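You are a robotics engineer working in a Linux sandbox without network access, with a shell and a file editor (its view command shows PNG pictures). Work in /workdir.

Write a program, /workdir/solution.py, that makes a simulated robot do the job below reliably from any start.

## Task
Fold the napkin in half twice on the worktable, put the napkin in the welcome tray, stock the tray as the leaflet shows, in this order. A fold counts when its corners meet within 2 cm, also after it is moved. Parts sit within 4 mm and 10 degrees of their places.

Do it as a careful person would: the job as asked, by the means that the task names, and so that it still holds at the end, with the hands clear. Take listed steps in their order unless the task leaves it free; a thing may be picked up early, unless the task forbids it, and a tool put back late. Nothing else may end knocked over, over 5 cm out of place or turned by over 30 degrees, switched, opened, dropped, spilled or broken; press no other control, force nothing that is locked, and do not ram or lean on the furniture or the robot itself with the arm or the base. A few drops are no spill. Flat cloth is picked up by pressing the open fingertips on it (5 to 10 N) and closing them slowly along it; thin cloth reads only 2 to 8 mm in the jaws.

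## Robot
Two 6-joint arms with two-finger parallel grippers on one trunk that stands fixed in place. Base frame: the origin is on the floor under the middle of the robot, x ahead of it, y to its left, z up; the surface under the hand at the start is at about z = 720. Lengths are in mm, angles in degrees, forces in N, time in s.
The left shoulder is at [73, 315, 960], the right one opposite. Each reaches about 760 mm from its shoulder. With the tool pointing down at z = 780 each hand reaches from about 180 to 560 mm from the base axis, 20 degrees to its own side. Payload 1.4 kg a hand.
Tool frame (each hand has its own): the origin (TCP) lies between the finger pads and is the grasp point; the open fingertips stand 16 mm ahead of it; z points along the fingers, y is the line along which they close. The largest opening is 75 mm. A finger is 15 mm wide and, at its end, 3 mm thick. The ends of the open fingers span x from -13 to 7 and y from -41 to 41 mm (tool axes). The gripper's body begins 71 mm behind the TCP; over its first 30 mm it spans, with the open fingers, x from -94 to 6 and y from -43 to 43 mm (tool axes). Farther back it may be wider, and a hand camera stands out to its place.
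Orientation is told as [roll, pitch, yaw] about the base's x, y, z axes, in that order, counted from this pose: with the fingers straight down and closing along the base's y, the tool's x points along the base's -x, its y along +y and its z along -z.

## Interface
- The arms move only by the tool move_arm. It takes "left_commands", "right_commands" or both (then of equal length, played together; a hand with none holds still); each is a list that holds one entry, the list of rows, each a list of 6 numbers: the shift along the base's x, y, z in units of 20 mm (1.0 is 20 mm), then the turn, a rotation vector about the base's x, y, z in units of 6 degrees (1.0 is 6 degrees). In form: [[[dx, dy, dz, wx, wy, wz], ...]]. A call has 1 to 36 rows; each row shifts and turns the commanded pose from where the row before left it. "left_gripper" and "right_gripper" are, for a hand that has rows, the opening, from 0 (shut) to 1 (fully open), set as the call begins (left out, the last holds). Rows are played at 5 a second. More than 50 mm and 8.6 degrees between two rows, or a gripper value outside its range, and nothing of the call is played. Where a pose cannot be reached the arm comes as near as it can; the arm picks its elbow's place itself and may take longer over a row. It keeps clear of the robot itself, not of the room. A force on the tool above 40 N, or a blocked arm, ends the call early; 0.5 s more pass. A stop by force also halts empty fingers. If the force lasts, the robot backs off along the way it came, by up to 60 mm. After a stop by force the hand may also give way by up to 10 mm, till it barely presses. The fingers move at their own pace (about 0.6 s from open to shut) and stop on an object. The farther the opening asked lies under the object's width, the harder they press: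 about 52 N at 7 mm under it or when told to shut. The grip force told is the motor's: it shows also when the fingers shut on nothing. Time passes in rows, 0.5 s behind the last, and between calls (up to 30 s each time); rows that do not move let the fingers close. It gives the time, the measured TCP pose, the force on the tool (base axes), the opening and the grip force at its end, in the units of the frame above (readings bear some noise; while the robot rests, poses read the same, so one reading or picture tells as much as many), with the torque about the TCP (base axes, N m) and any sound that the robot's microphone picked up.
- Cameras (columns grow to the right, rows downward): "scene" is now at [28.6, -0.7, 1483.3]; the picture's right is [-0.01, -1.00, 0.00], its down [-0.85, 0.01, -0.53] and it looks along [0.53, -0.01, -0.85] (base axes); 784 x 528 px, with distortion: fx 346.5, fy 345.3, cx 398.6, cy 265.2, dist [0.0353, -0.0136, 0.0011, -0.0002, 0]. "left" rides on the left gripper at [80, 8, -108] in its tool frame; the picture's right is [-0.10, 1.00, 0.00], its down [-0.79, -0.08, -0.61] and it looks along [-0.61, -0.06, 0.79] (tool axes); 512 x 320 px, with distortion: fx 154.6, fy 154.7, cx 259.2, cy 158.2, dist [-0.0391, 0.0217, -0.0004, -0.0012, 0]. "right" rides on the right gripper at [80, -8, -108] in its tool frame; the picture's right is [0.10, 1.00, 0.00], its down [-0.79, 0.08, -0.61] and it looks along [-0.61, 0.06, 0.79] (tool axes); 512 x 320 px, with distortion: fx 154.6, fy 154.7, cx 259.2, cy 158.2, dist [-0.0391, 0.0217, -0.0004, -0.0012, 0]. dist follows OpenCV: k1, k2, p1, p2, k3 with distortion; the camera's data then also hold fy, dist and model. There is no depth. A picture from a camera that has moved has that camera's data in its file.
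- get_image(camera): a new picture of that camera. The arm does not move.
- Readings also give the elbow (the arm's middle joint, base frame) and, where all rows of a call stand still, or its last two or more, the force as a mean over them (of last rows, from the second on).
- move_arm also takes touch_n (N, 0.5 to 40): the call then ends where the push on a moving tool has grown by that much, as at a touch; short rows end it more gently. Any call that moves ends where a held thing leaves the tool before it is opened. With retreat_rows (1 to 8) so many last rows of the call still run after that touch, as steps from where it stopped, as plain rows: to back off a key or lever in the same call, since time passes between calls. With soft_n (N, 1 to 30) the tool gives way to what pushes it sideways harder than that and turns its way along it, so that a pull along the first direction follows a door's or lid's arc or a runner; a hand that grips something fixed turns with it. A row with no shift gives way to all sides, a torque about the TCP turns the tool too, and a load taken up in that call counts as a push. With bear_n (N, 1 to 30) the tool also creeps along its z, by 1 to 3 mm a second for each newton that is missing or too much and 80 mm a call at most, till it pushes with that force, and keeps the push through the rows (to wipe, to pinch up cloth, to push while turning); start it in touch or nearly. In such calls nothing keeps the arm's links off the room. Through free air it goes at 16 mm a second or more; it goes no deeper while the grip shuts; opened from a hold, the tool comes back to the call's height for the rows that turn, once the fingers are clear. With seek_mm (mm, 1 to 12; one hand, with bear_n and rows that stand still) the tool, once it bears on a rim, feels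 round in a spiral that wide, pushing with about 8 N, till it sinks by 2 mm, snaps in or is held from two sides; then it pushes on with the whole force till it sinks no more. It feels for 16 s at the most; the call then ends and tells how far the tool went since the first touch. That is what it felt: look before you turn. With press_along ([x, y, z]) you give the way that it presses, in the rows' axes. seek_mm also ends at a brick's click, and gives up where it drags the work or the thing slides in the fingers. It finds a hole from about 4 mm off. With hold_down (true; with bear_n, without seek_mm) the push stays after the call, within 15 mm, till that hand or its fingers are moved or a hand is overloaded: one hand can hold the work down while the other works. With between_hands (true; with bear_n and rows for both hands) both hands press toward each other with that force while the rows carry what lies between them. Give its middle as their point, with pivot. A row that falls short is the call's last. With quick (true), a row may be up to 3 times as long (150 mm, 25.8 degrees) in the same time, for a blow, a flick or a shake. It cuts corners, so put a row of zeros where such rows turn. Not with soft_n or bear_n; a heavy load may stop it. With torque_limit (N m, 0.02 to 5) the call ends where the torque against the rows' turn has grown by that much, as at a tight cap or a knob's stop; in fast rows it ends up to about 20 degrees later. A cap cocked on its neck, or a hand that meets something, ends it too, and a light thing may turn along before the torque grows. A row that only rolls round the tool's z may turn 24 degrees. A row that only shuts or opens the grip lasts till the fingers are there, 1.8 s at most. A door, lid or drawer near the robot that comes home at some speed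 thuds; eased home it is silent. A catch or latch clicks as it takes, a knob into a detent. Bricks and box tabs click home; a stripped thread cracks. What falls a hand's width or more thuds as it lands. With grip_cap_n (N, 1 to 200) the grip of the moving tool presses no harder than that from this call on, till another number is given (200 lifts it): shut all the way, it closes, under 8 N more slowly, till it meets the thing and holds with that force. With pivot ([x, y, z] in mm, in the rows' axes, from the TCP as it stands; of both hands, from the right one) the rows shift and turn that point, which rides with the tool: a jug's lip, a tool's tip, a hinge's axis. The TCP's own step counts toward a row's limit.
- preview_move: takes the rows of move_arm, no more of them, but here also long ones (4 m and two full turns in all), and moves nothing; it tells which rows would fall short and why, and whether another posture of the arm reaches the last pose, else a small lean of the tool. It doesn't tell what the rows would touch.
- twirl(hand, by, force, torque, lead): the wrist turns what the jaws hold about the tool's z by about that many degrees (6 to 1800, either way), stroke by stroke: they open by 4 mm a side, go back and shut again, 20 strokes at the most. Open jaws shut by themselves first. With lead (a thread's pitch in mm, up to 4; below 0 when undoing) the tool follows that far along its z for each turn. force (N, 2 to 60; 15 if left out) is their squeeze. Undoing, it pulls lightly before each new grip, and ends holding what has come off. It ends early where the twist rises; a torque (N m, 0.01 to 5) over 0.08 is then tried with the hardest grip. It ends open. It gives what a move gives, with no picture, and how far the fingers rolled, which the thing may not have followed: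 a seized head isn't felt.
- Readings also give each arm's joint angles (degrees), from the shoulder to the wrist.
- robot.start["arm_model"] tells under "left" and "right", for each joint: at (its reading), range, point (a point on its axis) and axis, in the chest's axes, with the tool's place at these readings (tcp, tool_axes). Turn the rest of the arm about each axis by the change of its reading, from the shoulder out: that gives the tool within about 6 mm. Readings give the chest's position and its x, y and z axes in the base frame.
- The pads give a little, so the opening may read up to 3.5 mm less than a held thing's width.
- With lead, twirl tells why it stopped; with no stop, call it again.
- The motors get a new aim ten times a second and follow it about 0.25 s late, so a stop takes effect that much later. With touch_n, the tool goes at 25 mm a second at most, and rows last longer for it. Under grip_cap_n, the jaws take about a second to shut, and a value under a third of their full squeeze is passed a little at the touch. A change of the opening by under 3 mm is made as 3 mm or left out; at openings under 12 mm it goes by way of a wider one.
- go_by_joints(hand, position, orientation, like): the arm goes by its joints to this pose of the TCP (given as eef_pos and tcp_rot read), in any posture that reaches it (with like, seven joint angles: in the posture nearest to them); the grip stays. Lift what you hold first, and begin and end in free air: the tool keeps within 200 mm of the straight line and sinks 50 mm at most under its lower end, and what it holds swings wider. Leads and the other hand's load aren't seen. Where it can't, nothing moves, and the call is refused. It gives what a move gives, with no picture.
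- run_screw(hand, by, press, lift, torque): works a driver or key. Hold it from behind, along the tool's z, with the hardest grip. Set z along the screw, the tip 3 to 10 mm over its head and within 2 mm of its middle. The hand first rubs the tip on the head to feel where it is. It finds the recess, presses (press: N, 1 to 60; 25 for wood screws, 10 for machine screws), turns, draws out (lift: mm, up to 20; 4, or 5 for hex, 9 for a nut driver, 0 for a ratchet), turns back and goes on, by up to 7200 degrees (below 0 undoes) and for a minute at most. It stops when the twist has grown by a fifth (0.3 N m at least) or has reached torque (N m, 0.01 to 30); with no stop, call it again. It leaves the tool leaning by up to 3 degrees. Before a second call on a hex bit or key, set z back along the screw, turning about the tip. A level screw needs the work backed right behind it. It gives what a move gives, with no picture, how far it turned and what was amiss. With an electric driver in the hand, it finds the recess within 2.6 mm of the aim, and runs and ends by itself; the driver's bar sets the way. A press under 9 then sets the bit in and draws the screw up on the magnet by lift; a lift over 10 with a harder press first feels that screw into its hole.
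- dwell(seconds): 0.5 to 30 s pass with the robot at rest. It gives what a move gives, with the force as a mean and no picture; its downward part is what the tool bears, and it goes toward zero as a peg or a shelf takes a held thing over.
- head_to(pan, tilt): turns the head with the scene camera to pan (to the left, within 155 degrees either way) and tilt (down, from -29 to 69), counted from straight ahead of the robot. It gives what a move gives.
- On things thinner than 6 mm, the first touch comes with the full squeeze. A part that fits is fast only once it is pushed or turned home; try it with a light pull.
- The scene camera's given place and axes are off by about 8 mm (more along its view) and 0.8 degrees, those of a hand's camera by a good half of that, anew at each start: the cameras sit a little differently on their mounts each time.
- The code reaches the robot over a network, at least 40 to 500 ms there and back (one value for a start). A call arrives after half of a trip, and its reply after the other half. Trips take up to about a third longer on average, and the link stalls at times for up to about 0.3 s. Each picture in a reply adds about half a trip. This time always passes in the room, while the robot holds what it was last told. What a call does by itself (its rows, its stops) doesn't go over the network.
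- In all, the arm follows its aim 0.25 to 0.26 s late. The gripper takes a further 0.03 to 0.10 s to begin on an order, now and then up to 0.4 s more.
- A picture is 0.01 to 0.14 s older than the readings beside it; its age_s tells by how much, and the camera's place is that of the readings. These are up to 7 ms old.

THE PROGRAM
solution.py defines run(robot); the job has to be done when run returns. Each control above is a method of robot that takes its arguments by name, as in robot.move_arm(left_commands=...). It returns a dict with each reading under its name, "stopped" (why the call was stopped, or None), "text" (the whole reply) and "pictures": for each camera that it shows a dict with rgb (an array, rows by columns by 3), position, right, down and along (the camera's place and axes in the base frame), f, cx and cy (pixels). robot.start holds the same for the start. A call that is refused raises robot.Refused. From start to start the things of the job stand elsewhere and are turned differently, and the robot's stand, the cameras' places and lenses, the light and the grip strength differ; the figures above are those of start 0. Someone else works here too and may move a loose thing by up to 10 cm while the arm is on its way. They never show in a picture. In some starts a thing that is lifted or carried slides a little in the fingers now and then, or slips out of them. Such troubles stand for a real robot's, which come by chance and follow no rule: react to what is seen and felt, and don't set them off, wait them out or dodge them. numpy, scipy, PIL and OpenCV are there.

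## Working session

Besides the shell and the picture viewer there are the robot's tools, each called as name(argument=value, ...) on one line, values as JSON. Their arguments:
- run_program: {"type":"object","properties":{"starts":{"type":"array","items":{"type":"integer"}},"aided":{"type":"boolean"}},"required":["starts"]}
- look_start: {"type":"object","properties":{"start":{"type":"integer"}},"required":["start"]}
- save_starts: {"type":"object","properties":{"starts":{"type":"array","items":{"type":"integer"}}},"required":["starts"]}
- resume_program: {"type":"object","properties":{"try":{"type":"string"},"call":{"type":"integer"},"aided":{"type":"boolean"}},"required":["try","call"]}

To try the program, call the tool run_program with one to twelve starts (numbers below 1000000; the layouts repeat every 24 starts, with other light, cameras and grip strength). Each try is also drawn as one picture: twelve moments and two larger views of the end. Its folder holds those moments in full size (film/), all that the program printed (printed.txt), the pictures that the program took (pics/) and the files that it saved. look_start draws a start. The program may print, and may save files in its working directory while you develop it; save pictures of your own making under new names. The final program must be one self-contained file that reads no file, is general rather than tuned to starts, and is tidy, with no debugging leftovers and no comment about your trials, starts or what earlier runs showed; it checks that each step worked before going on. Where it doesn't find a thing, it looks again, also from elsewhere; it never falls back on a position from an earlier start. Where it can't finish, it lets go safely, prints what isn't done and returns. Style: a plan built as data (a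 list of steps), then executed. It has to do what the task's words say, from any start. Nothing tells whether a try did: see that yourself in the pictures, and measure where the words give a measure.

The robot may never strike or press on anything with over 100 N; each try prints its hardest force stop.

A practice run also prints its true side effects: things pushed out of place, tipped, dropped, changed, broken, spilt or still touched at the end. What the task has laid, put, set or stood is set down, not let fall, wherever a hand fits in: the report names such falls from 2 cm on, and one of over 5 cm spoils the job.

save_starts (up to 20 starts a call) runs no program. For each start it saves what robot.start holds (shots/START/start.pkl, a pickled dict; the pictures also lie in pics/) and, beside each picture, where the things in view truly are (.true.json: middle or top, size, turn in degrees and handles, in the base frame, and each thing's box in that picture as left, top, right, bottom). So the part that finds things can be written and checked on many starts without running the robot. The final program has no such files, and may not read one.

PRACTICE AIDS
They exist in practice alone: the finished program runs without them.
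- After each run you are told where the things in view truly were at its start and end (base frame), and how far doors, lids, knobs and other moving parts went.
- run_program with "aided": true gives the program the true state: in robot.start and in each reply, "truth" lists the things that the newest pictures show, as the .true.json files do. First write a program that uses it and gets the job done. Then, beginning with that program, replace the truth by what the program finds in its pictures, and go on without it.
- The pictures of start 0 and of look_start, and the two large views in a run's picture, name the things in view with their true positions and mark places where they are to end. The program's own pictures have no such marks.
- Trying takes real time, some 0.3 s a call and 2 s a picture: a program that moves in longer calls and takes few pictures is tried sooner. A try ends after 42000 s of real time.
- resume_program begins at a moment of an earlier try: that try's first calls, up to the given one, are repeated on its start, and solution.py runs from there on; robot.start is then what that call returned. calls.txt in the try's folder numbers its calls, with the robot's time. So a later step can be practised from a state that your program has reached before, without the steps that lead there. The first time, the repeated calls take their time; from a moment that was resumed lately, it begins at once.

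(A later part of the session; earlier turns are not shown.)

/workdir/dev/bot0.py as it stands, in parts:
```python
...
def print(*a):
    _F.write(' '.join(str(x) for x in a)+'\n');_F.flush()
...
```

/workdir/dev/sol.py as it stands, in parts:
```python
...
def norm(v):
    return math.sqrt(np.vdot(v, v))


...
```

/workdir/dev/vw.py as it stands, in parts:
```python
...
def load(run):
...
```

```bash
cd /workdir/dev; sed -n 421,800p src/m_napkin.py; cat src/z_job.py
```

```text
        """Lays that take folds out of the napkin. They differ as the count of `stale` ones, which did no good, rises."""
        cloth = self.cloth
        if self.layers == 2:
            yield from self.unfold_strip(cloth)
        if self.layers == 4:
            if self.tray.hull.distance(cloth.middle) > 60:
                yield from self.unfold_packet(cloth)
            yield from self.lift_corner(cloth)
        if stale % 6 == 5 and cloth.area < 0.7 * NAPKIN ** 2:
            yield from self.one_hand_spreads(cloth)
        yield from self.two_hand_spreads(cloth, stale)
        yield from self.one_hand_spreads(cloth)
        yield from self.lift_corner(cloth)

    def pull(self, ends):
        """Presses inside two opposite corners and draws the napkin taut. Then each hand in turn presses its corner flat."""
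        way, by = unit(ends[0] - ends[1]), max(math.sqrt(2) * NAPKIN - norm(ends[0] - ends[1]), 0) / 2 + 6
        wishes = [Pinch(end - 30 * out, bearing(way), 10, slide=max(by, 20) * out) for end, out in zip(ends, (way, -way))]
        choices = filter(None, (self.choose_pinches(dict(zip(self.arms, order)), 80) for order in (wishes, wishes[::-1])))
        presses = first(sorted(choices, key=lambda two: sum(press.cost for press in two.values())), 'the corners are out of reach')
        HOOK('plan', presses)
        poses = self.approach(presses)

        def moved(arm, out, up):
            return self.leaned(arm, nib_of(arm.pose) + out * unit(presses[arm].slide) + up * Z, poses[arm][1], 3.0)

        self.body.move({arm: [shifted(pose, -Z)] for arm, pose in poses.items()}, pace=8, rest=3, push=dict.fromkeys(poses, -8 * Z), pressing=True)
        self.body.move({arm: [moved(arm, by + 5, 0)] for arm in poses}, pace=8, rest=2, bear=-8 * Z)
        HOOK('pulled')
        for arm in poses:
            self.body.move({arm: [moved(arm, 0, 10), moved(arm, 20, 5), moved(arm, 20, 0)]}, pace=8, rest=3, push={arm: -8 * Z}, loaded=True)
        HOOK('ironed')
        self.lift_off(self.arms)

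    def smooth(self):
        """Draws a napkin that lies nearly open taut along its diagonals in turn, for as long as that spreads it."""
        last = 0 * X
        for count, least in enumerate((0.85, 0.885, 0.93)):
            cloth = self.cloth
            if cloth.area < least * NAPKIN ** 2 or max(self.measures()[1]) > 22 or count > 1 and self.lies_open():
                return
            ends = min(cloth.corners()[::2], cloth.corners()[1::2], key=lambda two: norm(two[0] - two[1]) + abs((two[0] - two[1]) @ last))
            last = unit(ends[0] - ends[1])
            self.pull(ends)
            self.see_cloth()

    def spread(self):
        """Hangs the napkin and lays it down till it lies open, at least once."""
        best = stale = 0
        self.see_cloth()
        while self.haste < 1:
            try:
                self.clear_lane()
                lay = self.planned(functools.partial(self.spreads, stale), 'the napkin offers no place to take it by')
                self.lay(lay)
                self.layers = 1
                cloth = self.see_cloth()
                if lay.closed is not None and cloth.area > 0.36 * NAPKIN ** 2:
                    self.layers, self.grips = 2, [cloth.middle + HALF / 2 * lay.closed]
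                self.smooth()
            except Trouble as trouble:
                HOOK('trouble', trouble)
                self.see_cloth()
            if self.lies_open():
                return
            area = min(self.cloth.area, 0.8 * NAPKIN ** 2)
            best, stale = (area, 0) if area > best + 4000 else (max(0.98 * best, area), stale + 1)
        raise Trouble('the napkin does not come to lie open')

    def put_aside(self, part):
        """Takes a part out of the napkin's way, if it has not failed too often."""
        self.removals += 1
        if self.removals < 16:
            with contextlib.suppress(Trouble):
                self.make(part, functools.partial(self.way_aside, part, np.array([self.table.low[0] + 110, self.lane[1] + 400, TABLE_Z])))
            self.see_cloth()

    def clear_lane(self):
        for _ in range(3):
            part = min(self.loose, key=self.from_lane)
            if self.from_lane(part) < 16:
                self.put_aside(part)

    def planned(self, plans, complaint):
        """The first of the plans. Parts near the lane are taken away where that makes one possible."""
        for _ in range(3):
            loose = self.loose
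            nearest = sorted(loose, key=self.from_lane)
            for count in range(4):
                self.loose = nearest[count:]
                try:
                    plan = next(filter(None, plans()), None)
                finally:
                    self.loose = loose
                if plan:
                    break
            if not plan:
                break
            if not count:
                return plan
            self.put_aside(nearest[count - 1])
        raise Trouble(complaint)

    def tray_shift(self):
        """How far to draw the tray: aside where the napkin lacks room beside it, and nearer where pockets are hard to reach."""
        (near, right), tray = self.table.low, footprint(self.tray.hull)
        seats = np.array([flat(Tray.seat(self.tray.rack, pocket)[0]) for pocket in range(len(POCKETS))])

        def merit(shift):
            moved = tray + shift
            width = footprint(self.board.solids()[0])[:, 1].min() - moved[moved[:, 0] < near + 350, 1].max(initial=-1e3)
            reach = np.linalg.norm(seats + shift - self.right.chain.base, axis=1).max()
            outside = np.maximum([near + 10, right + 10] - moved[:, :2].min(0), 0).sum()
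            effort = 0.45 * min(norm(shift), TRAY_SHIFT) + (norm(shift) > TRAY_SHIFT + 1) * (10 + 0.2 * norm(shift))
            return min(width, 365) - max(reach - 560, 0) - outside - effort

        return max([0 * X] + [by * heading(angle) for by in (TRAY_SHIFT, 70, 100, 130) for angle in range(0, 360, 15)], key=merit)

    def draw_tray(self, goal, spin=0.0):
        """Takes the tray by its rim and draws its middle to a point."""
        arm, tray, (w, h) = self.right, self.tray, TRAY_HALF
        shift, R = flat(goal - tray.centre), turn(np.radians(spin) * Z)

        def moved(pose):
            return tray.centre + shift + R @ (pose[0] - tray.centre), R @ pose[1]

        def cost(pinch):
            to_cloth = np.linalg.norm(self.cloth.outline - pinch.point, axis=1).min() if self.cloth else np.inf
            return pinch.cost + abs(np.cross(pinch.point - tray.centre, unit(shift))[2]) / 100 + max(35 - to_cloth, 0) / 5

        walls = [((x, RIM / 2 - h), 0) for x in (0, -60, 60)] + [((side * (w - RIM / 2), y), 90) for side in (1, -1) for y in (0, -65, -130)]
        pinch = first(sorted((pinch for place, yaw in walls
                              for pinch, _ in self.pinch_options(arm, Pinch(tray.at(*place, RIM_Z - 11), tray.yaw + yaw, 36), 0, range(0, 41, 10))
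                              if arm.joints(moved(pinch.pose), margin=7) is not None), key=cost), 'the rim of the tray is out of reach')
        HOOK('note', ('shift', shift.round(), spin, pinch.point.round(), pinch.lean))
        try:
            self.approach({arm: replace(pinch, point=pinch.point + 10 * Z)})
            self.body.move({arm: [pinch.pose]}, pace=8)
            self.body.grip({arm: 0}, rows=6, grip_cap_n=25)
            if abs(arm.opening - RIM) < 5:
                end = moved(arm.pose)
                self.body.move({arm: [end]}, pace=5, rest=2, bear=2 * unit(shift))
                self.tray = replace(tray, centre=tray.centre + shift + flat(arm.pose[0] - end[0]), yaw=tray.yaw + spin)
        finally:
            self.body.grip({arm: 30}, rows=3)
            self.body.move({arm: [self.raised(arm, arm.pose, 50)]}, pace=12)

    def shift_tray(self):
        """Draws the tray a little way, where that is needed."""
        self.home, goal = self.tray, self.tray.centre + self.tray_shift()
        for _ in range(3):
            if norm(goal - self.tray.centre) > 15:
                with contextlib.suppress(Trouble):
                    self.draw_tray(goal)
                self.observe()

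    def return_tray(self):
        """Draws the tray back, if it has gone far from where it stood."""
        for _ in range(6):
            self.observe()
            off, spin = self.tray.centre - self.home.centre, wrap(self.home.yaw - self.tray.yaw)
            if norm(off) + 70 * abs(math.radians(spin)) < 46 and abs(spin) < 20:
                return
            with contextlib.suppress(Trouble):
                self.draw_tray(self.home.centre + 10 * unit(off), np.clip(spin, -15, 15))
        raise Trouble('the tray does not get back to its place')

    def in_order(self, cloth):
        """The napkin's corners, counter-clockwise, with the side that was last held between the second and the third."""
        corners = cloth.corners()
        k = np.linalg.norm((corners + np.roll(corners, -1, axis=0)) / 2 - np.mean(self.grips or corners[:1], axis=0), axis=1).argmin()
        return np.roll(corners, 1 - k, axis=0)

    def from_tip(self, cloth):
        """The napkin's corners, counter-clockwise, from the one that was last held."""
        corners = cloth.corners()
        return np.roll(corners, -np.linalg.norm(corners - np.mean(self.grips or corners[:1], axis=0), axis=1).argmin(), axis=0)

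    def measures(self, order=in_order):
        """The lengths of the napkin's sides and the bluntness of its corners."""
        corners = order(self, self.cloth)
        return (np.linalg.norm(np.roll(corners, -1, axis=0) - corners, axis=1),
                np.linalg.norm(corners[:, None] - self.cloth.outline, axis=-1).min(1))

    def lies_open(self):
        if len(self.grips) < 2 or self.cloth.area < (0.94 - self.leeway / 200) * NAPKIN ** 2:
            return False
        (a, b, c, d), (sides, blunt) = self.in_order(self.cloth), self.measures()
        return abs(unit(b - a + c - d)[0]) > 0.85 and np.abs(sides - NAPKIN).max() < 13 + self.leeway and max(blunt) < 10 + self.leeway / 3

    def is_strip(self):
        """Whether the napkin is folded in half with its corners together: else one layer would stand out."""
        sides, blunt = self.measures()
        return (np.abs(sides - [145, 288, 145, 291]) < np.add([9, 13, 9, 13], self.leeway)).all() and max(blunt[[0, 3]]) < 14 + self.leeway

    def is_packet(self):
        """Whether the napkin is folded twice with its corners together."""
        sides, blunt = self.measures(NapkinWork.from_tip)
        return np.abs(sides - 149).max() < 11 + self.leeway and blunt[2] < 12 + self.leeway

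    def lies_in_tray(self):
        inside = np.abs((self.cloth.outline - self.tray.bed) @ self.tray.axes)[:, :2] < BED_LONG / 2 + 8
        return inside.all() and (np.abs(self.cloth.sides() - 150) < 19 + self.leeway).all()

    def over_edge(self, end, hanging, dip):
        """The way for hanging cloth down in front of the table and then over the edge, which strokes it flat."""
        near = self.table.low[0]
        x, onto = max(near - 55, 204), (near + 25, 0.6 * (hanging - dip)) if dip > 0 else (near + 80, 0.75 * hanging)
        return [np.array([x, end[1], TABLE_Z + z]) for x, z in
                ((x, hanging + 45), (x, hanging - dip), onto, (end[0] - 40, 16), (end[0], 6))]

    def dips(self):
        """How far hanging cloth may be let down in front of the table."""
        return (60, -15) if self.table.low[0] > 245 else (-15,)

    def abreast(self, wishes, leans, spread=0):
        return self.choose_pinches(dict(zip(self.arms, sorted(wishes, key=lambda wish: -wish.point[1]))), spread, leans)

    def tracks(self, wide, long):
        """Middles of free tracks from the table's near edge: roomy ones near the robot's middle first."""
        x, found, taken = self.table.low[0] + long / 2 + 8, [], self.taken()
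        for spare, y in itertools.product((60, 30, 10, -10, -25), sorted(range(-220, 221, 5), key=abs)):
            if all(abs(y - other) >= 15 for other in found) and patch_of_table(np.array([x, y, TABLE_Z]), X, long, wide + spare).distance(taken).min() > 0:
                found.append(y)
        return found

    def folds(self, pinches, wide, ahead):
        """Lays that take cloth by its middle line, so that its halves hang side by side."""
        for dip, y, far in itertools.product(self.dips(), self.tracks(wide, ahead), (ahead, 175)) if pinches else ():
            way = self.over_edge(np.array([self.table.low[0] + far, y, TABLE_Z]), HALF - 10, dip)
            widest = norm(pinches[self.left].point - pinches[self.right].point) + 10
            for rolls in ((0, 0, 0, 20, 20), (30, 35, 30, 20, 20)):
                yield self.plan_lay(pinches, way, Y, widest, 1.0, rolls)

    def swivels(self, middle, closed):
        """Ways for both hands to turn the strip under their fingertips, so that its closed edge faces the tray."""
        choices, taken = [], self.taken()
        for angle, x, y in itertools.product((60, 75, 90), range(165, 211, 15), range(-140, 141, 20)):
            place, spin = np.array([self.table.low[0] + x, y, TABLE_Z]), wrap(-angle - bearing(closed))
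            choices.append((norm(place - middle) + 3 * (90 - angle) + 0.5 * abs(spin) + 0.5 * abs(y) + x, place, spin))
        for spare, (_, place, spin) in itertools.product((12, -10, -30), sorted(choices, key=lambda choice: choice[0])):
            stops = [(middle + t * (place - middle), bearing(closed) + t * spin) for t in np.linspace(0, 1, 7)]
            stops[-1] = place, stops[-1][1] + 5 * np.sign(spin)
            if all(patch_of_table(point, heading(yaw), HALF + spare, NAPKIN + spare).distance(taken).min() > 0 for point, yaw in stops[:1:-1]):
                across = HALF / 2 * heading(bearing(closed) + spin)
                if self.abreast(self.across_strip(place + across, place - across), range(20, 46, 5)):
                    yield self.presses(stops)

    def presses(self, stops):
        """The hands' ways for moving the strip through stops of its middle and its heading."""
        def ways(arm):
            points = [point + arm.side * (95 + 0.5 * k) * heading(yaw + 90) for k, (point, yaw) in enumerate(stops)]
            start = bearing(points[3] - arm.chain.base) - stops[3][1]
            for change, lean in itertools.product((0, -20 * arm.side), (0, 10, 20, 30, 40)):
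                way = [Pinch(point, start + change + yaw, 20, lean) for point, (_, yaw) in zip(points, stops)]
                if all(self.can_press(arm, pinch) for pinch in way[::-1]):
                    yield way, [arm.shape(arm.joints(pinch.pose), 20) for pinch in way]

        for choice in sorted(itertools.product(*map(ways, self.arms)), key=lambda choice: sum(way[0].lean for way, _ in choice)):
            both, shapes = zip(*choice)
            if min(map(gap_between, *shapes)) > ARM_GAP:
                return dict(zip(self.arms, both))
        return None

    def swivel(self):
        cloth, (a, b, c, d) = self.cloth, self.in_order(self.cloth)
        ways = self.planned(functools.partial(self.swivels, cloth.middle, np.cross(unit(c - b + d - a), Z)), 'there is no room to turn the napkin')
        HOOK('plan', {arm: way[0] for arm, way in ways.items()})
        poses = self.approach({arm: way[0] for arm, way in ways.items()})
        self.body.move({arm: [pose] for arm, pose in poses.items()}, pace=8, rest=3, push=dict.fromkeys(ways, -SWIVEL_PRESS * Z), pressing=True)
        self.body.move({arm: [pinch.pose for pinch in way[1:]] for arm, way in ways.items()}, pace=14, bear=-SWIVEL_PRESS * Z)
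        self.let_go(self.arms, 20)
        way = ways[self.left]
        self.grips = [np.mean(self.grips, axis=0) + turn(np.radians(way[-1].yaw - way[0].yaw) * Z) @ ((b + c) / 2 - cloth.middle)]

    def fold_once(self):
        a, b, c, d = self.in_order(self.cloth)
        ends = self.cloth.on_border([a + HALF * unit(b - a), d + HALF * unit(c - d)], unit(b - a + c - d))
        HOOK('ends', ends)
        along = unit(ends[1] - ends[0])
        wishes = [Pinch(end + 17 * way, bearing(along), 44, exact=True) for end, way in zip(ends, (along, -along))]
        self.lay(self.planned(lambda: (lay for least in (10, 20, -25) for lay in self.folds(self.abreast(wishes, range(least, 41, 5)), NAPKIN, 235)),
                              'there is no room to fold the napkin'))
        self.layers = 2

    @staticmethod
    def across_strip(closed, free):
        """Pinches that raise both layers of the strip between a point of its closed edge and one of its hems."""
        across = unit(free - closed)
        return [Pinch(closed + 14 * across, bearing(across), 44, press=10, exact=True),
                Pinch(free - 16 * across, bearing(across), 72, press=20, exact=True, cant=2.2)]

    def fold_again(self):
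        a, b, c, d = self.in_order(self.cloth)
        closed, free = self.cloth.on_border([(b + c) / 2, (a + d) / 2], unit(c - b + d - a))
        HOOK('note', ('snap', [round((q - p)[0]) for p, q in zip((closed, free), [(b + c) / 2, (a + d) / 2])]))
        self.lay(self.planned(lambda: self.folds(self.abreast(self.across_strip(closed, free), range(20, 46, 5)), HALF, 210),
                              'there is no room to fold the napkin again'))
        self.layers, self.grips = 4, [max(self.grips, key=lambda grip: grip[1] * (closed - free)[1])]

    def unfold_strip(self, cloth):
        """Takes the upper layer by its hem and draws the napkin out again."""
        a, b, c, d = self.in_order(cloth)
        inward = unit(b - a + c - d)
        for side, ends in ((1, (a, d)), (-1, (d, a))):
            along = unit(ends[1] - ends[0])
            yield from self.drawn_out({arm: Pinch(end + 24 * way + 28 * inward, bearing(along), 36)
                                       for arm, end, way in zip(self.arms, ends, (along, -along))}, side, 20 if abs(along[1]) > 0.7 else 80)

    def unfold_packet(self, cloth):
        """Takes the upper layer of the folded napkin by its near hem and draws the strip out again."""
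        corners = self.from_tip(cloth)
        stack, closed = corners[2], min(corners[1::2], key=lambda corner: corner[0])
        along, inward = unit(closed - stack), unit(corners[0] - closed)
        wishes = [Pinch(stack + 24 * along + 42 * inward, bearing(along), 36), Pinch(closed - 13 * along + 38 * inward, bearing(along), 40)]
        pinches = self.abreast(wishes, range(20, 46, 5), 20)
        for share, x in itertools.product((0.5, 1, 0), (30, 55)) if pinches and self.is_new(pinches) else ():
            slope = self.long_slope(self.lane + [x - HALF, share * (cloth.middle - self.lane)[1], 0], -X, NAPKIN - 30)
            lay = self.plan_lay(pinches, slope, Y, norm(wishes[0].point - wishes[1].point) + 10, 1.0)
            yield lay and replace(lay, closed=np.sign(along[1]) * Y)

    def lift_corner(self, cloth):
        """Takes the upper layer near a corner and hangs the napkin from there."""
        corner = self.from_tip(cloth)[2]
        for by, arm in itertools.product((52, 64, 80, 100), sorted(self.arms, key=lambda arm: -arm.side * cloth.middle[1])):
            point = corner + by * unit(cloth.middle - corner)
            yield from self.drawn_aslant(arm, Pinch(at_height(point, min(self.tray.floor(point), BED_Z) + 3), 0, 34))

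    def by_tip(self):
        """A pinch with one finger on the folded napkin, against which the other one sweeps up the tip where the folds meet."""
        tip = self.from_tip(self.cloth)[0]
        inward = unit(self.cloth.middle - tip)
        point = tip + 14 * inward
        return Pinch(at_height(point, min(self.tray.floor(point), BED_Z)), bearing(inward) + 90, 52, press=10, squeeze=20, anchor=inward)

    def drag_way(self, pinch, way):
        """The points through which the folded napkin is drawn into the tray along `way`, each with how far it has turned there."""
        tray, start, lying, t = self.tray, pinch.point, way, np.linspace(0, 1, 60)[:, None]
        for _ in range(3):
            end = tray.bed + 64 * lying
            knee = end - min(270, 0.7 * norm(flat(end - start))) * way
            curve = (1 - t) ** 3 * start + 3 * t * (1 - t) * knee + t ** 3 * end
            marks = np.r_[0, np.cumsum(np.linalg.norm(np.diff(curve, axis=0), axis=1))]
            stops, lying = [], -pinch.anchor
            for last, point in itertools.pairwise(resampled(curve, marks, np.linspace(0, marks[-1], int(marks[-1] / 30) + 2))):
                lying = unit(flat(point - last) + TRAIL * lying)
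                over = np.interp(tray.hull.distance(at_height(point, TABLE_Z)), [30, 120], [RIM_Z + 28, TABLE_Z + DRAG_HEIGHT])
                stops.append((at_height(point, min(over, RIM_Z + 12 + 0.2 * norm(flat(point - end)))), wrap(bearing(lying) - bearing(-pinch.anchor))))
        return stops + [(at_height(end + 6 * lying, BED_Z + 8), stops[-1][1])]

    def drags(self, arm):
        """Pinches of the folded napkin with the stops that take it into the tray. Short ones that leave it square come first."""
        choices = []
        for (pinch, _), veer in itertools.product(self.pinch_options(arm, self.by_tip(), 20, range(0, 46, 5)), range(-60, 61, 10)):
            stops = self.drag_way(pinch, heading(bearing(self.tray.bed - self.cloth.middle - 40 * pinch.anchor) + veer))
            askew = wrap(bearing(pinch.anchor) + stops[-1][1] - self.tray.yaw - 45, 90)
            choices.append((pinch.cost + (veer / 50) ** 2 + (askew / 10) ** 2 + (stops[-1][1] / 60) ** 2, pinch, stops))
        for _, pinch, stops in sorted(choices, key=lambda choice: choice[0]):
            axis = heading(bearing(pinch.anchor) + stops[-1][1] - 90)
            for follow, roll in itertools.product((1.0, 0.7), (20, 0)):
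                plan = [{arm: (point, turn(np.radians(roll) * max(0, (i + 4 - len(stops)) / 3) * axis)
                               @ tool(pinch.yaw + follow * spin, pinch.lean * max(1 - i / 4, 0)))}
                        for i, (point, spin) in enumerate(stops)]
                if self.can_hold(plan[::-1], 7.0):
                    yield {arm: pinch}, plan

    def put_in_tray(self):
        """Takes the folded napkin by its tip and draws it over the rim."""
        pinches, plan = first(self.drags(self.right), 'the tray is out of reach')
        HOOK('plan', pinches)
        try:
            self.pinch(pinches, DRAG_HEIGHT)
            self.carry(plan, pace=14, loaded=True)
            HOOK('down')
        finally:
            self.let_go(list(pinches), 26)
# ---------------------------------------------------------------- the job


@dataclass
class Step:
    """A step of the job. `shape` tells whether the napkin looks as it should after it; if not, the napkin is begun anew."""
    text: str
    work: callable
    arguments: tuple = ()
    shape: callable = None


class Job(NapkinWork):
    """Carries out a plan."""

    def napkin_step(self, step, before):
        """Tells whether a step on the napkin worked. It is tried again while the napkin keeps the shape from the step before."""
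        for _ in range(3):
            grips = self.grips
            try:
                step.work(self)
            except Trouble as trouble:
                HOOK('trouble', trouble)
                self.grips = grips
                self.see_cloth()
            else:
                self.see_cloth()
                HOOK('did', step, step.shape(self))
                if step.shape(self):
                    return True
            if not (before.shape and before.shape(self)):
                break
        return False

    def carry_out(self, plan):
        """Does the steps in their order. `done` counts those that hold."""
        self.done = 0
        while self.done < len(plan):
            step = plan[self.done]
            if step.shape is None:
                step.work(self, *step.arguments)
            elif not self.napkin_step(step, plan[self.done - 1]):
                self.done = next(k for k, other in enumerate(plan) if other.shape)
                if self.haste >= 1:
                    raise Trouble('the corners of the napkin do not come together')
                continue
            self.done += 1

    def withdraw(self):
        """Lets go of what the hands hold, tidies up and takes the hands away."""
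        for action in (*(functools.partial(self.rid_of, arm) for arm in self.arms), self.return_tray, self.park):
                action()


# The leaflet's steps, with the pocket of each part.
LEAFLET = {'the flask': [(FLASK, 0)],
           'the jars': [(CRANBERRY, 1), (APRICOT, 2), (HONEY, 3)],
           'the heart and the bell': [(HEART, 6), (BELL, 5)],
           'the cups': [(CUP, 4), (CUP, 7)]}
PLAN = [Step('find the things on the table', Job.survey, [kind for items in LEAFLET.values() for kind, _ in items]),
        Step('make room beside the tray', Job.shift_tray),
        Step('spread the napkin', Job.spread, shape=Job.lies_open),
        Step('fold the napkin in half', Job.fold_once, shape=Job.is_strip),
        Step('turn the napkin', Job.swivel, shape=Job.is_strip),
        Step('fold the napkin in half again', Job.fold_again, shape=Job.is_packet),
        Step('put the napkin in the tray', Job.put_in_tray, shape=Job.lies_in_tray),
        *(Step(f'set {name} in the tray', Job.stock_all, items) for name, items in LEAFLET.items()),
        Step('check the parts in the tray', Job.check_stock),
        Step('leave the tray where it stood', Job.return_tray)]


def run(robot):
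    job = Job(robot)
    try:
        job.carry_out(PLAN)
    except Exception as trouble:
        HOOK('trouble', trouble)
        job.withdraw()
        print(f'Stopped: {trouble}. Not done:', '; '.join(step.text for step in PLAN[job.done:]))
    else:
        print('The napkin is folded twice and lies in the stocked tray.')


HOOK=lambda *a: None
```

```bash
cd /workdir/dev; ls -t t2*.py | head -8; for f in t221.py t220.py t219.py; do echo "== $f"; head -40 $f | cut -c1-260; done
```

```text
t222.py
t221.py
t220.py
t219.py
t218.py
t217.py
t216.py
t215.py
== t221.py
"""in-hand fits again, all candidates -> /tmp/inhand.pkl"""
from vw import *
import hl,os
from multiprocessing import Pool
def one(r):
    out=[]
    try: P=load(r)
    except Exception: return out
    for p in P:
        if p.get('what')!='inhand': continue
        h,pose,view,hid=p['hold'],p['tool'],p['view'],p['hand']; part=h.part_at(pose)
        T=[t for t in p['truth'] or [] if hl.KN.get(t['name']) is h.kind and 'centre' in t]
        if not T: continue
        t=min(T,key=lambda t:norm(t['centre']-part.middle)); middle=pose[0]+pose[1]@h.pad; lever=(middle-part.pose[0])@part.pose[1]; fits=[]
        spread=np.array([2.5,1.5,2.5,1.5,3,1.5] if h.width<12 else [2.5,1.5,2.5,3,3,3])
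        for slid,swung in [(s,0) for s in (0,-7,7,-14,14)]+[(0,s) for s in (-14,14,-28,28,-42,42)]:
            R=turn(math.radians(swung)*pose[1][:,1])@part.pose[1]; edges=h.kind.edges((view.p-middle)@R+lever)-[lever,0*Z]
            (q,R),fit=fit_edges(view,edges,(middle+slid*R[:,2],R),spread,pose[1],(5,4,3,2,1.5,1.5),hid)
            vis=(sample(hid.astype('f4'),view.project(q+edges[:,0]@R.T))<.5).mean()
            fits.append((slid,swung,fit,vis,np.degrees(np.arccos(clamp(R[2,2]))),angle_between(R,part.pose[1])))
            if fits[0][2]>.62: break
        out.append((r,p['n'],h.kind.name,h.width,t['tilt'],fits))
    return out
if __name__=='__main__':
    with Pool(2) as Q: A=sum(Q.map(one,[os.path.basename(d) for n in('083','085','095','114','122') for d in glob.glob(f'/workdir/runs/{n}_*') if 'inhand' in open(d+'/log.txt').read()]),[])
    pickle.dump(A,open('/tmp/inhand.pkl','wb')); print(len(A),sum(len(a[5])>1 for a in A))
    for r,n,k,w,t,F in A:
        b=max(F,key=lambda f:f[2]-abs(f[0])/70-.12*(f[1]!=0))
        if b[5]>9 or abs(b[4]-t)>9: print(r[:3],r[9:],n,k[:5],w,'true',t,'first %.2f v%.2f t%.0f'%F[0][2:5],'best %d %d %.2f v%.2f t%.0f'%b[:5])
== t220.py
from vw import *
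import hl
ims=[]
for r,lo,hi in(('114_start1023',1119,1153),('114_start1027',1086,1096)):
  for p in load(r):
    if lo<=p['n']<=hi and p.get('what') in('inhand','sight'):
        v=p['view']; part=p['parts'][0]; im=cv2.resize(v.rgb,None,fx=3,fy=3,interpolation=cv2.INTER_CUBIC); P,R=part.pose
        e=part.kind.edges((v.p-P)@R)[:,0]@R.T+P
        for u in v.project(e): cv2.circle(im,tuple((u*3+1).astype(int).tolist()),1,(0,255,0),-1)
        c=(v.project(part.middle)*3).astype(int); im=cv2.getRectSubPix(im,(400,400),tuple(map(float,c))); cv2.putText(im,f"{p['n']} {p['what']}",(3,16),0,.6,(0,0,255),2); ims.append(im)
sheet(ims,4)
== t219.py
from vw import *
import hl,os
rows=[]
for d in sorted(glob.glob('/workdir/runs/*_start*')):
    r=os.path.basename(d)
    if int(r[:3]) not in (95,114,122,125,127,128,130,131): continue
    try: P=load(r)
    except Exception: continue
    S=[p for p in P if p['tag']=='scene' and p.get('cloth') is not None and tr(p,'napkin') and 'own_corners' in tr(p,'napkin')]
    for i,p in enumerate(S):
        if p.get('what')!='fold_once': continue
        q=next((q for q in S[:i][::-1] if q['cloth'].area>.85*NAPKIN**2),None)
        if q is None: continue
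        def M(p):
            K=p['cloth'].corners(); return np.linalg.norm(np.roll(K,-1,axis=0)-K,axis=1),np.linalg.norm(K[:,None]-p['cloth'].outline,axis=-1).min(1)
        def G(p): C=np.array(tr(p,'napkin')['own_corners']); return sorted(norm(a-b) for a,b in itertools.combinations(C,2))
        nx=next((x for x in S[i+1:] if x.get('what') in('fold_again','spread','fold_once')),None)
        rows.append(dict(run=r,n=q['n'],K=q['cloth'].corners(),T=np.array(tr(q,'napkin')['own_corners']),TS=np.array(tr(p,'napkin')['own_corners']),TP=nx and np.array(tr(nx,'napkin')['own_corners']),k=sum(x.get('what')=='fold_once' for x in S[:i]),r=r[:3],area
pickle.dump(rows,open('/tmp/att.pkl','wb')); print(len(rows))

for x in sorted([x for x in rows if x['pk']],key=lambda x:x['pk']):
    K=x['K']; o=[np.linalg.norm(x['T']-k,axis=1).argmin() for k in K]; T=x['T'][o]; S=x['TS'][o]; P=x['TP'][o]; P=P-np.median(P,axis=0)
    I=lambda a:' '.join(f'{v:3.0f}' for v in a)
    print(f"{x['pk']:2.0f} {x['r']} k{x['k']} a{x['area']:.2f} s",I(x['sp'][0]-NAPKIN),'b',I(x['sp'][1]),f"d{norm(K[0]-K[2])-norm(K[1]-K[3]):3.0f}",'st',I(np.r_[(S[1]-S[0])[:2],(S[2]-S[3])[:2]]),'px',I(P[:,0]),'py',I(P[:,1]))
```

```bash
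cd /workdir/dev; python - <<'E'
import pickle,numpy as np
R=pickle.load(open('/tmp/att.pkl','rb')); print(len(R),R[0].keys())
N=291.5
for x in sorted(R,key=lambda x:np.abs(x['sp'][0]-N).max()):
    K=x['K']; T=x['T']; o=[np.linalg.norm(T-k,axis=1).argmin() for k in K]; T=T[o]
    ts=np.linalg.norm(np.roll(T,-1,axis=0)-T,axis=1)
    S=x['TS'][o]; g=sorted(np.linalg.norm(S[i]-S[j]) for i in range(4) for j in range(i))[1]
    if np.abs(x['sp'][0]-N).max()<14: print(f"{x['run'][:3]}.{x['run'][-3:]} dev{np.abs(x['sp'][0]-N).max():3.0f} ptp{np.ptp(x['sp'][0]):3.0f} a{x['area']:.3f} b{x['sp'][1].max():3.0f} td{np.abs(ts-N).max():3.0f} strip{g:3.0f} pk {x['pk'] and round(x['pk'])}")
E
```

```text
101 dict_keys(['run', 'n', 'K', 'T', 'TS', 'TP', 'k', 'r', 'area', 'sp', 'st', 'g', 'pk'])
114.023 dev  2 ptp  3 a1.001 b  6 td  5 strip 10 pk 13
095.972 dev  2 ptp  3 a0.997 b  6 td  4 strip  9 pk 11
128.137 dev  3 ptp  3 a0.996 b  4 td  5 strip 21 pk None
125.084 dev  3 ptp  3 a0.995 b  2 td  7 strip 13 pk None
095.962 dev  3 ptp  6 a0.995 b  4 td  5 strip  8 pk 41
095.980 dev  3 ptp  3 a0.989 b  3 td  5 strip  9 pk 10
128.147 dev  3 ptp  4 a0.993 b  3 td  5 strip  9 pk None
127.108 dev  4 ptp  7 a0.992 b  8 td 13 strip  6 pk None
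125.086 dev  4 ptp  3 a0.985 b  3 td  2 strip 11 pk None
131.183 dev  4 ptp  3 a0.987 b  3 td  5 strip 12 pk 18
114.013 dev  4 ptp  7 a0.998 b  4 td  6 strip  7 pk 9
114.012 dev  5 ptp  7 a0.990 b  5 td  5 strip  9 pk 12
128.132 dev  5 ptp  5 a0.985 b  2 td  5 strip  9 pk None
122.068 dev  5 ptp  5 a0.982 b  6 td  6 strip 11 pk None
095.960 dev  5 ptp  5 a0.985 b  4 td  8 strip  2 pk 27
131.177 dev  5 ptp  7 a0.990 b  4 td  6 strip  5 pk None
122.072 dev  5 ptp  4 a0.987 b  4 td  5 strip  7 pk None
125.089 dev  5 ptp  7 a0.992 b  7 td  5 strip  8 pk None
095.969 dev  5 ptp  5 a0.980 b  6 td  5 strip  9 pk 9
114.027 dev  6 ptp  4 a0.974 b  3 td  4 strip 13 pk 43
125.100 dev  6 ptp  5 a0.980 b  2 td  6 strip 14 pk None
122.058 dev  6 ptp  5 a0.977 b  4 td  3 strip 29 pk None
130.133 dev  6 ptp  7 a0.977 b  4 td  4 strip 17 pk None
128.133 dev  6 ptp  6 a0.975 b  5 td  4 strip 10 pk None
114.018 dev  6 ptp  9 a0.989 b  7 td  5 strip 12 pk 32
130.170 dev  6 ptp  9 a0.978 b  3 td  5 strip 17 pk None
127.113 dev  6 ptp  5 a0.983 b  5 td  4 strip 12 pk None
122.078 dev  6 ptp  8 a0.976 b  6 td  2 strip  9 pk None
122.063 dev  6 ptp  7 a0.979 b  4 td  3 strip 15 pk None
131.178 dev  6 ptp  7 a0.983 b  4 td  4 strip 12 pk 34
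122.056 dev  6 ptp  6 a0.971 b 10 td 20 strip 17 pk None
131.186 dev  6 ptp  7 a0.979 b  8 td  5 strip 19 pk None
095.967 dev  7 ptp  6 a0.981 b  5 td  6 strip  8 pk 35
122.068 dev  7 ptp  6 a0.983 b  3 td  4 strip 13 pk None
114.012 dev  7 ptp  6 a0.979 b  3 td  5 strip 14 pk 28
122.063 dev  7 ptp  9 a0.990 b  6 td  7 strip 12 pk None
128.136 dev  7 ptp  7 a0.982 b  5 td  4 strip  5 pk None
131.190 dev  7 ptp  9 a0.983 b  6 td  9 strip  8 pk 35
114.009 dev  7 ptp  6 a0.976 b  6 td 14 strip 20 pk 24
114.016 dev  7 ptp  9 a0.975 b  6 td 14 strip 15 pk 26
127.117 dev  7 ptp 12 a0.994 b  5 td  7 strip  7 pk None
125.087 dev  7 ptp 10 a0.985 b 10 td 17 strip  8 pk None
114.029 dev  7 ptp  9 a0.971 b  4 td  1 strip  4 pk 17
125.080 dev  7 ptp  4 a0.962 b  7 td 10 strip 16 pk None
114.029 dev  7 ptp 11 a0.976 b  7 td 10 strip 16 pk 31
114.025 dev  7 ptp  8 a0.979 b  6 td  6 strip 14 pk 29
130.153 dev  8 ptp  8 a0.983 b  3 td  5 strip 18 pk None
131.176 dev  8 ptp 11 a0.984 b  9 td  6 strip 10 pk 37
127.105 dev  8 ptp  7 a0.970 b  3 td  4 strip  7 pk None
127.114 dev  8 ptp  6 a0.969 b  4 td  3 strip 11 pk None
122.065 dev  8 ptp  8 a0.974 b  6 td 13 strip 14 pk None
131.183 dev  8 ptp  7 a0.968 b  7 td  6 strip 16 pk 16
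114.021 dev  8 ptp  9 a0.961 b  5 td  5 strip 16 pk 17
095.974 dev  8 ptp  9 a0.983 b  5 td  3 strip  5 pk 24
125.082 dev  8 ptp  9 a0.983 b  5 td  3 strip  9 pk None
095.962 dev  8 ptp  8 a0.974 b  4 td  5 strip 16 pk None
114.016 dev  9 ptp 11 a0.973 b  8 td 12 strip  9 pk 25
127.106 dev  9 ptp  8 a0.966 b  5 td  6 strip  8 pk None
095.972 dev  9 ptp  9 a0.971 b  9 td  4 strip 12 pk 26
122.076 dev  9 ptp  9 a0.960 b  6 td 11 strip  9 pk None
125.085 dev  9 ptp  7 a0.967 b  7 td  9 strip  7 pk None
114.014 dev  9 ptp 11 a0.967 b  2 td  4 strip 12 pk 24
122.076 dev 10 ptp  8 a0.955 b  4 td  7 strip 18 pk None
122.078 dev 10 ptp  9 a0.976 b  4 td  7 strip 20 pk None
128.129 dev 10 ptp 10 a0.967 b  7 td  3 strip 11 pk None
122.056 dev 10 ptp 10 a0.967 b  6 td  8 strip 19 pk None
130.154 dev 10 ptp  4 a0.946 b  9 td 13 strip 12 pk None
114.016 dev 10 ptp  8 a0.968 b  4 td  4 strip  6 pk 23
122.061 dev 10 ptp 11 a0.958 b  4 td  6 strip  4 pk None
114.014 dev 10 ptp  8 a0.953 b  2 td  2 strip 28 pk None
125.096 dev 10 ptp 13 a0.965 b  7 td  6 strip 11 pk None
127.122 dev 10 ptp 10 a0.971 b  9 td  3 strip 15 pk None
127.109 dev 10 ptp  9 a0.972 b  3 td  4 strip 15 pk None
114.027 dev 10 ptp 12 a0.972 b  4 td  4 strip  8 pk 17
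130.152 dev 10 ptp 12 a0.967 b  3 td  7 strip 12 pk None
128.135 dev 10 ptp 10 a0.971 b  7 td  6 strip  9 pk None
127.104 dev 11 ptp 13 a0.970 b  4 td  3 strip  9 pk None
114.011 dev 11 ptp 15 a0.969 b  8 td 18 strip  7 pk 28
114.025 dev 11 ptp  6 a0.948 b  5 td 25 strip 28 pk 35
128.128 dev 11 ptp 13 a0.975 b  3 td  2 strip  9 pk None
095.976 dev 11 ptp 14 a0.963 b  6 td  8 strip  3 pk 9
114.014 dev 11 ptp  9 a0.951 b  5 td  3 strip 12 pk None
130.132 dev 11 ptp  8 a0.958 b  4 td  3 strip 20 pk None
130.157 dev 11 ptp 14 a0.972 b  8 td  7 strip  5 pk None
131.178 dev 11 ptp 12 a0.965 b  8 td 29 strip 30 pk 40
114.009 dev 11 ptp 15 a0.968 b  4 td  9 strip 13 pk 26
114.009 dev 12 ptp 13 a0.963 b  7 td  5 strip 17 pk 16
114.011 dev 12 ptp 12 a0.964 b  8 td 23 strip 28 pk None
130.165 dev 12 ptp 12 a0.955 b  5 td  5 strip  4 pk None
114.016 dev 12 ptp 10 a0.956 b  9 td  6 strip  6 pk 21
122.072 dev 12 ptp 12 a0.954 b  6 td  8 strip 30 pk None
114.011 dev 12 ptp 13 a0.969 b  6 td 14 strip 15 pk None
114.023 dev 12 ptp 11 a0.961 b  5 td 13 strip 20 pk 31
125.102 dev 12 ptp 11 a0.956 b  2 td  3 strip  8 pk None
122.070 dev 12 ptp 14 a0.964 b  6 td 11 strip 12 pk None
114.009 dev 13 ptp 12 a0.961 b  8 td  4 strip 15 pk 25
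114.011 dev 13 ptp 15 a0.962 b  7 td 26 strip 28 pk 56
114.014 dev 13 ptp  7 a0.945 b  4 td  7 strip 12 pk 30
114.029 dev 13 ptp  9 a0.942 b  7 td 11 strip 21 pk None
114.029 dev 14 ptp 18 a0.956 b  6 td 15 strip 16 pk 42
114.016 dev 14 ptp 15 a0.955 b  7 td  8 strip 16 pk 28
```

```bash
cd /workdir/dev; cat src/g_cloth.py
```

```text
# ---------------------------------------------------------------- seeing the napkin

NAPKIN = 291.5
CHECK = 27.3


@dataclass
class Bend:
    """A convex bend of an outline: its point, the ways along the outline from it, and its angle."""
    point: np.ndarray
    ahead: np.ndarray
    behind: np.ndarray
    angle: float
    index: int

    @property
    def inward(self):
        return heading(bearing(self.ahead) + self.angle / 2)

    @property
    def hold(self):
        """Where to pinch it, and the hand's yaw."""
        inset = np.clip(19 / np.tan(np.radians(self.angle / 2)), 15, 38)
        return self.point + inset * self.inward, bearing(self.inward)


@dataclass
class Cloth:
    """The napkin's outline on the table, counter-clockwise, a point every two millimetres.

    `weave` holds, for each point, four times the direction of the checks beside it as a complex number.
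    `redness` is the pattern at the `points` inside the outline.
    """
    outline: np.ndarray
    weave: np.ndarray
    points: np.ndarray
    redness: np.ndarray

    def phase(self, point, across):
        """How far a point lies beyond the middle of the nearest red stripe, counted along `across`."""
        d = self.points - point
        weights = np.exp(-(d @ across / 20) ** 2 / 2 - (d @ np.cross(Z, across) / 25) ** 2 / 2)
        return -np.angle((weights * self.redness) @ np.exp(2j * np.pi * (d @ across) / CHECK)) * CHECK / (2 * np.pi)

    def on_border(self, points, across):
        """The points moved along `across` onto the nearest border between a red and a white stripe."""
        phases = np.array([self.phase(point, across) for point in points])
        border = np.sign(np.sin(2 * np.pi * phases / CHECK).sum()) * CHECK / 4
        return [point + wrap(border - phase, CHECK) * across for point, phase in zip(points, phases)]

    @property
    def area(self):
        return cv2.contourArea(self.outline[:, :2].astype(np.float32))

    @property
    def middle(self):
        m = cv2.moments(self.outline[:, :2].astype(np.float32))
        return np.array([m['m10'] / m['m00'], m['m01'] / m['m00'], TABLE_Z])

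    def corners(self):
        """The corners of the four straight sides that fit the outline best: near right, far right, far left, near left."""
        box = cv2.boxPoints(cv2.minAreaRect(self.outline[:, :2].astype(np.float32))).astype(float)
        box = np.c_[box, np.full(4, TABLE_Z)]
        box = box[np.argsort([bearing(p - box.mean(0)) for p in box])]
        sides, tangents = [], np.roll(self.outline, -2, axis=0) - np.roll(self.outline, 2, axis=0)
        for a, b in zip(box, np.roll(box, -1, axis=0)):
            u = unit(b - a)
            n = np.cross(Z, u)
            s, d = (self.outline - a) @ u, (self.outline - a) @ n
            near = (np.abs(s / norm(b - a) - 0.5) < 0.42) & (d < 0.4 * np.abs((box - a) @ n).max()) & (tangents @ u > 6.5)
            slope, offset = np.polyfit(s[near], d[near], 1) if near.sum() > 5 else (0, 0)
            sides.append((a + offset * n, u + slope * n))
        return np.array([p + u * np.linalg.lstsq(np.c_[u, -v], q - p, rcond=None)[0][0]
                         for (p, u), (q, v) in zip(sides[-1:] + sides[:-1], sides)])

    def sides(self):
        """The lengths of the right, far, left and near side."""
        corners = self.corners()
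        return np.linalg.norm(np.roll(corners, -1, axis=0) - corners, axis=1)

    def bends(self):
        n = 14
        ahead, behind = (np.roll(self.outline, k, axis=0) - self.outline for k in (-n, n))
        angles = np.degrees(np.arctan2(np.cross(ahead, behind)[:, 2], (ahead * behind).sum(1))) % 360
        bends = []
        for i in np.flatnonzero((angles == ndimage.minimum_filter1d(angles, 2 * n + 1, mode='wrap')) & (angles < 165)):
            sides = [self.outline.take(i + way * np.arange(4, 24), axis=0, mode='wrap') for way in (1, -1)]
            u, v = (unit(side[10:].mean(0) - side[:10].mean(0)) for side in sides)
            along = np.linalg.lstsq(np.c_[u, -v], sides[1].mean(0) - sides[0].mean(0), rcond=None)[0][0]
            tip = sides[0].mean(0) + along * u - self.outline[i]
            bends.append(Bend(self.outline[i] + unit(tip) * min(norm(tip), 6), u, v, (bearing(v) - bearing(u)) % 360, i))
        return [bend for bend in bends if bend.angle < 165]

    def alignment(self, indices, way):
        """How well the checks beside these points of the outline follow a direction, from -1 to 1."""
        return (self.weave.take(indices, mode='wrap') * np.exp(-4j * np.radians(bearing(way)))).real.mean()

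    def squareness(self, bend):
        """How much a bend looks like one of the napkin's own corners, from 0 to 1."""
        steps = np.arange(4, 24)
        aligned = min(self.alignment(bend.index + steps, bend.ahead), self.alignment(bend.index - steps, bend.behind))
        return np.clip(aligned / 0.6, 0, 1) * np.clip((35 - abs(bend.angle - 88)) / 20, 0, 1)

    def hems(self):
        """Stretches of the outline between two bends as (merit, start, end). Long, straight ones along the checks are best."""
        found = []
        for a, b in itertools.permutations(self.bends(), 2):
            chord = b.point - a.point
            part = np.arange(a.index, a.index + (b.index - a.index) % len(self.outline)) % len(self.outline)
            if 110 < norm(chord) < 1.25 * NAPKIN and 2 * len(part) < 1.5 * norm(chord):
                off = np.abs((self.outline[part] - a.point) @ np.cross(Z, unit(chord)))
                merit = norm(chord) * (0.3 + 0.7 * self.alignment(part, chord)) - 2.5 * off.mean()
                merit += sum(50 * self.squareness(bend) - 0.4 * max(bend.angle - 100, 0) for bend in (a, b))
                found.append((merit - 3 * max(norm(chord) - NAPKIN - 14, 0), a, b))
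        return sorted(found, key=lambda hem: -hem[0])

    def far_sides(self):
        """For a heap: pairs of bends, far enough apart for two hands, as (merit, right, left). The farthest are best."""
        return [(2 * (a.point[0] + b.point[0]), a, b) for a, b in itertools.permutations(self.bends(), 2)
                if b.point[1] - a.point[1] > 105]


def stripe_phase(view, hidden_by, point, across):
    """How far a point of flat cloth lies beyond the middle of the nearest red stripe in a hand's picture."""
    s, d = np.meshgrid(np.arange(-1.5 * CHECK, 1.5 * CHECK + 0.1, 0.5), np.arange(-14, 15.0))
    uv = view.project(point + s[..., None] * across + d[..., None] * np.cross(Z, across))
    L, shown = logs(sample(view.rgb, uv)), sample(hidden_by.astype(np.float32), uv) < 0.01
    waves = np.stack([np.ones_like(s), np.cos(2 * np.pi * s / CHECK), np.sin(2 * np.pi * s / CHECK)], -1)
    _, cos, sin = np.linalg.lstsq(waves[shown], (L[..., 0] - L[..., 1])[shown], rcond=None)[0]
    HOOK('stripes', math.hypot(cos, sin), sample(view.rgb, uv) * shown[..., None], view)
    if math.hypot(cos, sin) < 0.03:
        raise Trouble('the napkin is not where it was seen')
    return -math.atan2(sin, cos) * CHECK / (2 * np.pi)


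def find_cloth(view, table, ignored, height):
    """The largest patch of red and white checks on the table, outside the `ignored` cells; None if there is none."""
    points = table.points + (height - TABLE_Z) * Z
    uv = view.project(points)
    L = logs(sample(view.rgb.astype(np.float32), uv))
    red, yellow = blur(L[..., 0] - L[..., 1], 0.5), blur(L[..., 1] - L[..., 2], 0.6)
    wood = table.known & view.shows(uv)
    paler = np.median(yellow[wood]) - yellow
    pale = (paler > 0.165) & (L.max(-1) > 3.7) & view.shows(uv) & ~ignored
    checks = shrink(pale & (red > np.median(red[wood]) + 0.3), 1)
    count, labels, stats, _ = cv2.connectedComponentsWithStats(shrink(grow(pale & grow(checks, 15), 1), 2).astype(np.uint8))
    if count < 2 or stats[1:, 4].max() * CELL ** 2 < 6000:
        return None
    core = ndimage.binary_fill_holes(grow(labels == 1 + stats[1:, 4].argmax(), 2) & pale)
    around = grow(core, 12) & ~grow(core, 6) & ~pale & ~ignored
    white = shrink(core, 1) & (red < local_mean(red, shrink(core, 1), 6))
    level = local_mean(yellow, around, 8)
    share = (level - yellow) / np.maximum(level - local_mean(yellow, white, 6), 0.1)
    mask = ndimage.binary_fill_holes(shrink(core, 2) | grow(core, 5) & (share > 0.5) & ~ignored)
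    mask = grow(shrink(mask, 1), 1)
    fine = cv2.resize(blur(mask, 0.8), None, fx=2, fy=2) > 0.5
    contour = max(cv2.findContours(fine.astype(np.uint8), cv2.RETR_EXTERNAL, cv2.CHAIN_APPROX_NONE)[0], key=len)[:, 0]
    line = table.low + (contour[:, ::-1] - 0.5) * CELL / 2
    line = ndimage.gaussian_filter1d(line, 1.5, axis=0, mode='wrap')
    if cv2.contourArea(line.astype(np.float32), True) < 0:
        line = line[::-1]
    marks = np.r_[0, np.cumsum(np.linalg.norm(np.diff(line, axis=0), axis=1))]
    line = resampled(line, marks, np.arange(0, marks[-1], 2))
    cells = tuple(np.clip((line - table.low) / CELL, 0, np.array(mask.shape) - 1).astype(int).T)
    inner = shrink(mask, 1)
    pattern = (red - local_mean(red, inner, 5)) * inner
    ways, power = np.arange(0, 180, 15), []
    for way in ways:
        phase = points @ heading(way) * 2 * np.pi / CHECK
        power.append(blur(blur(pattern * np.cos(phase), 6) ** 2 + blur(pattern * np.sin(phase), 6) ** 2, 4)[cells])
    weave = np.exp(4j * np.radians(ways)) @ power / (np.sum(power, axis=0) + 1e-9)
    weave /= np.abs(weave) + 0.15
    return Cloth(np.c_[line, np.full(len(line), TABLE_Z)], weave, table.points[inner], pattern[inner])
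```

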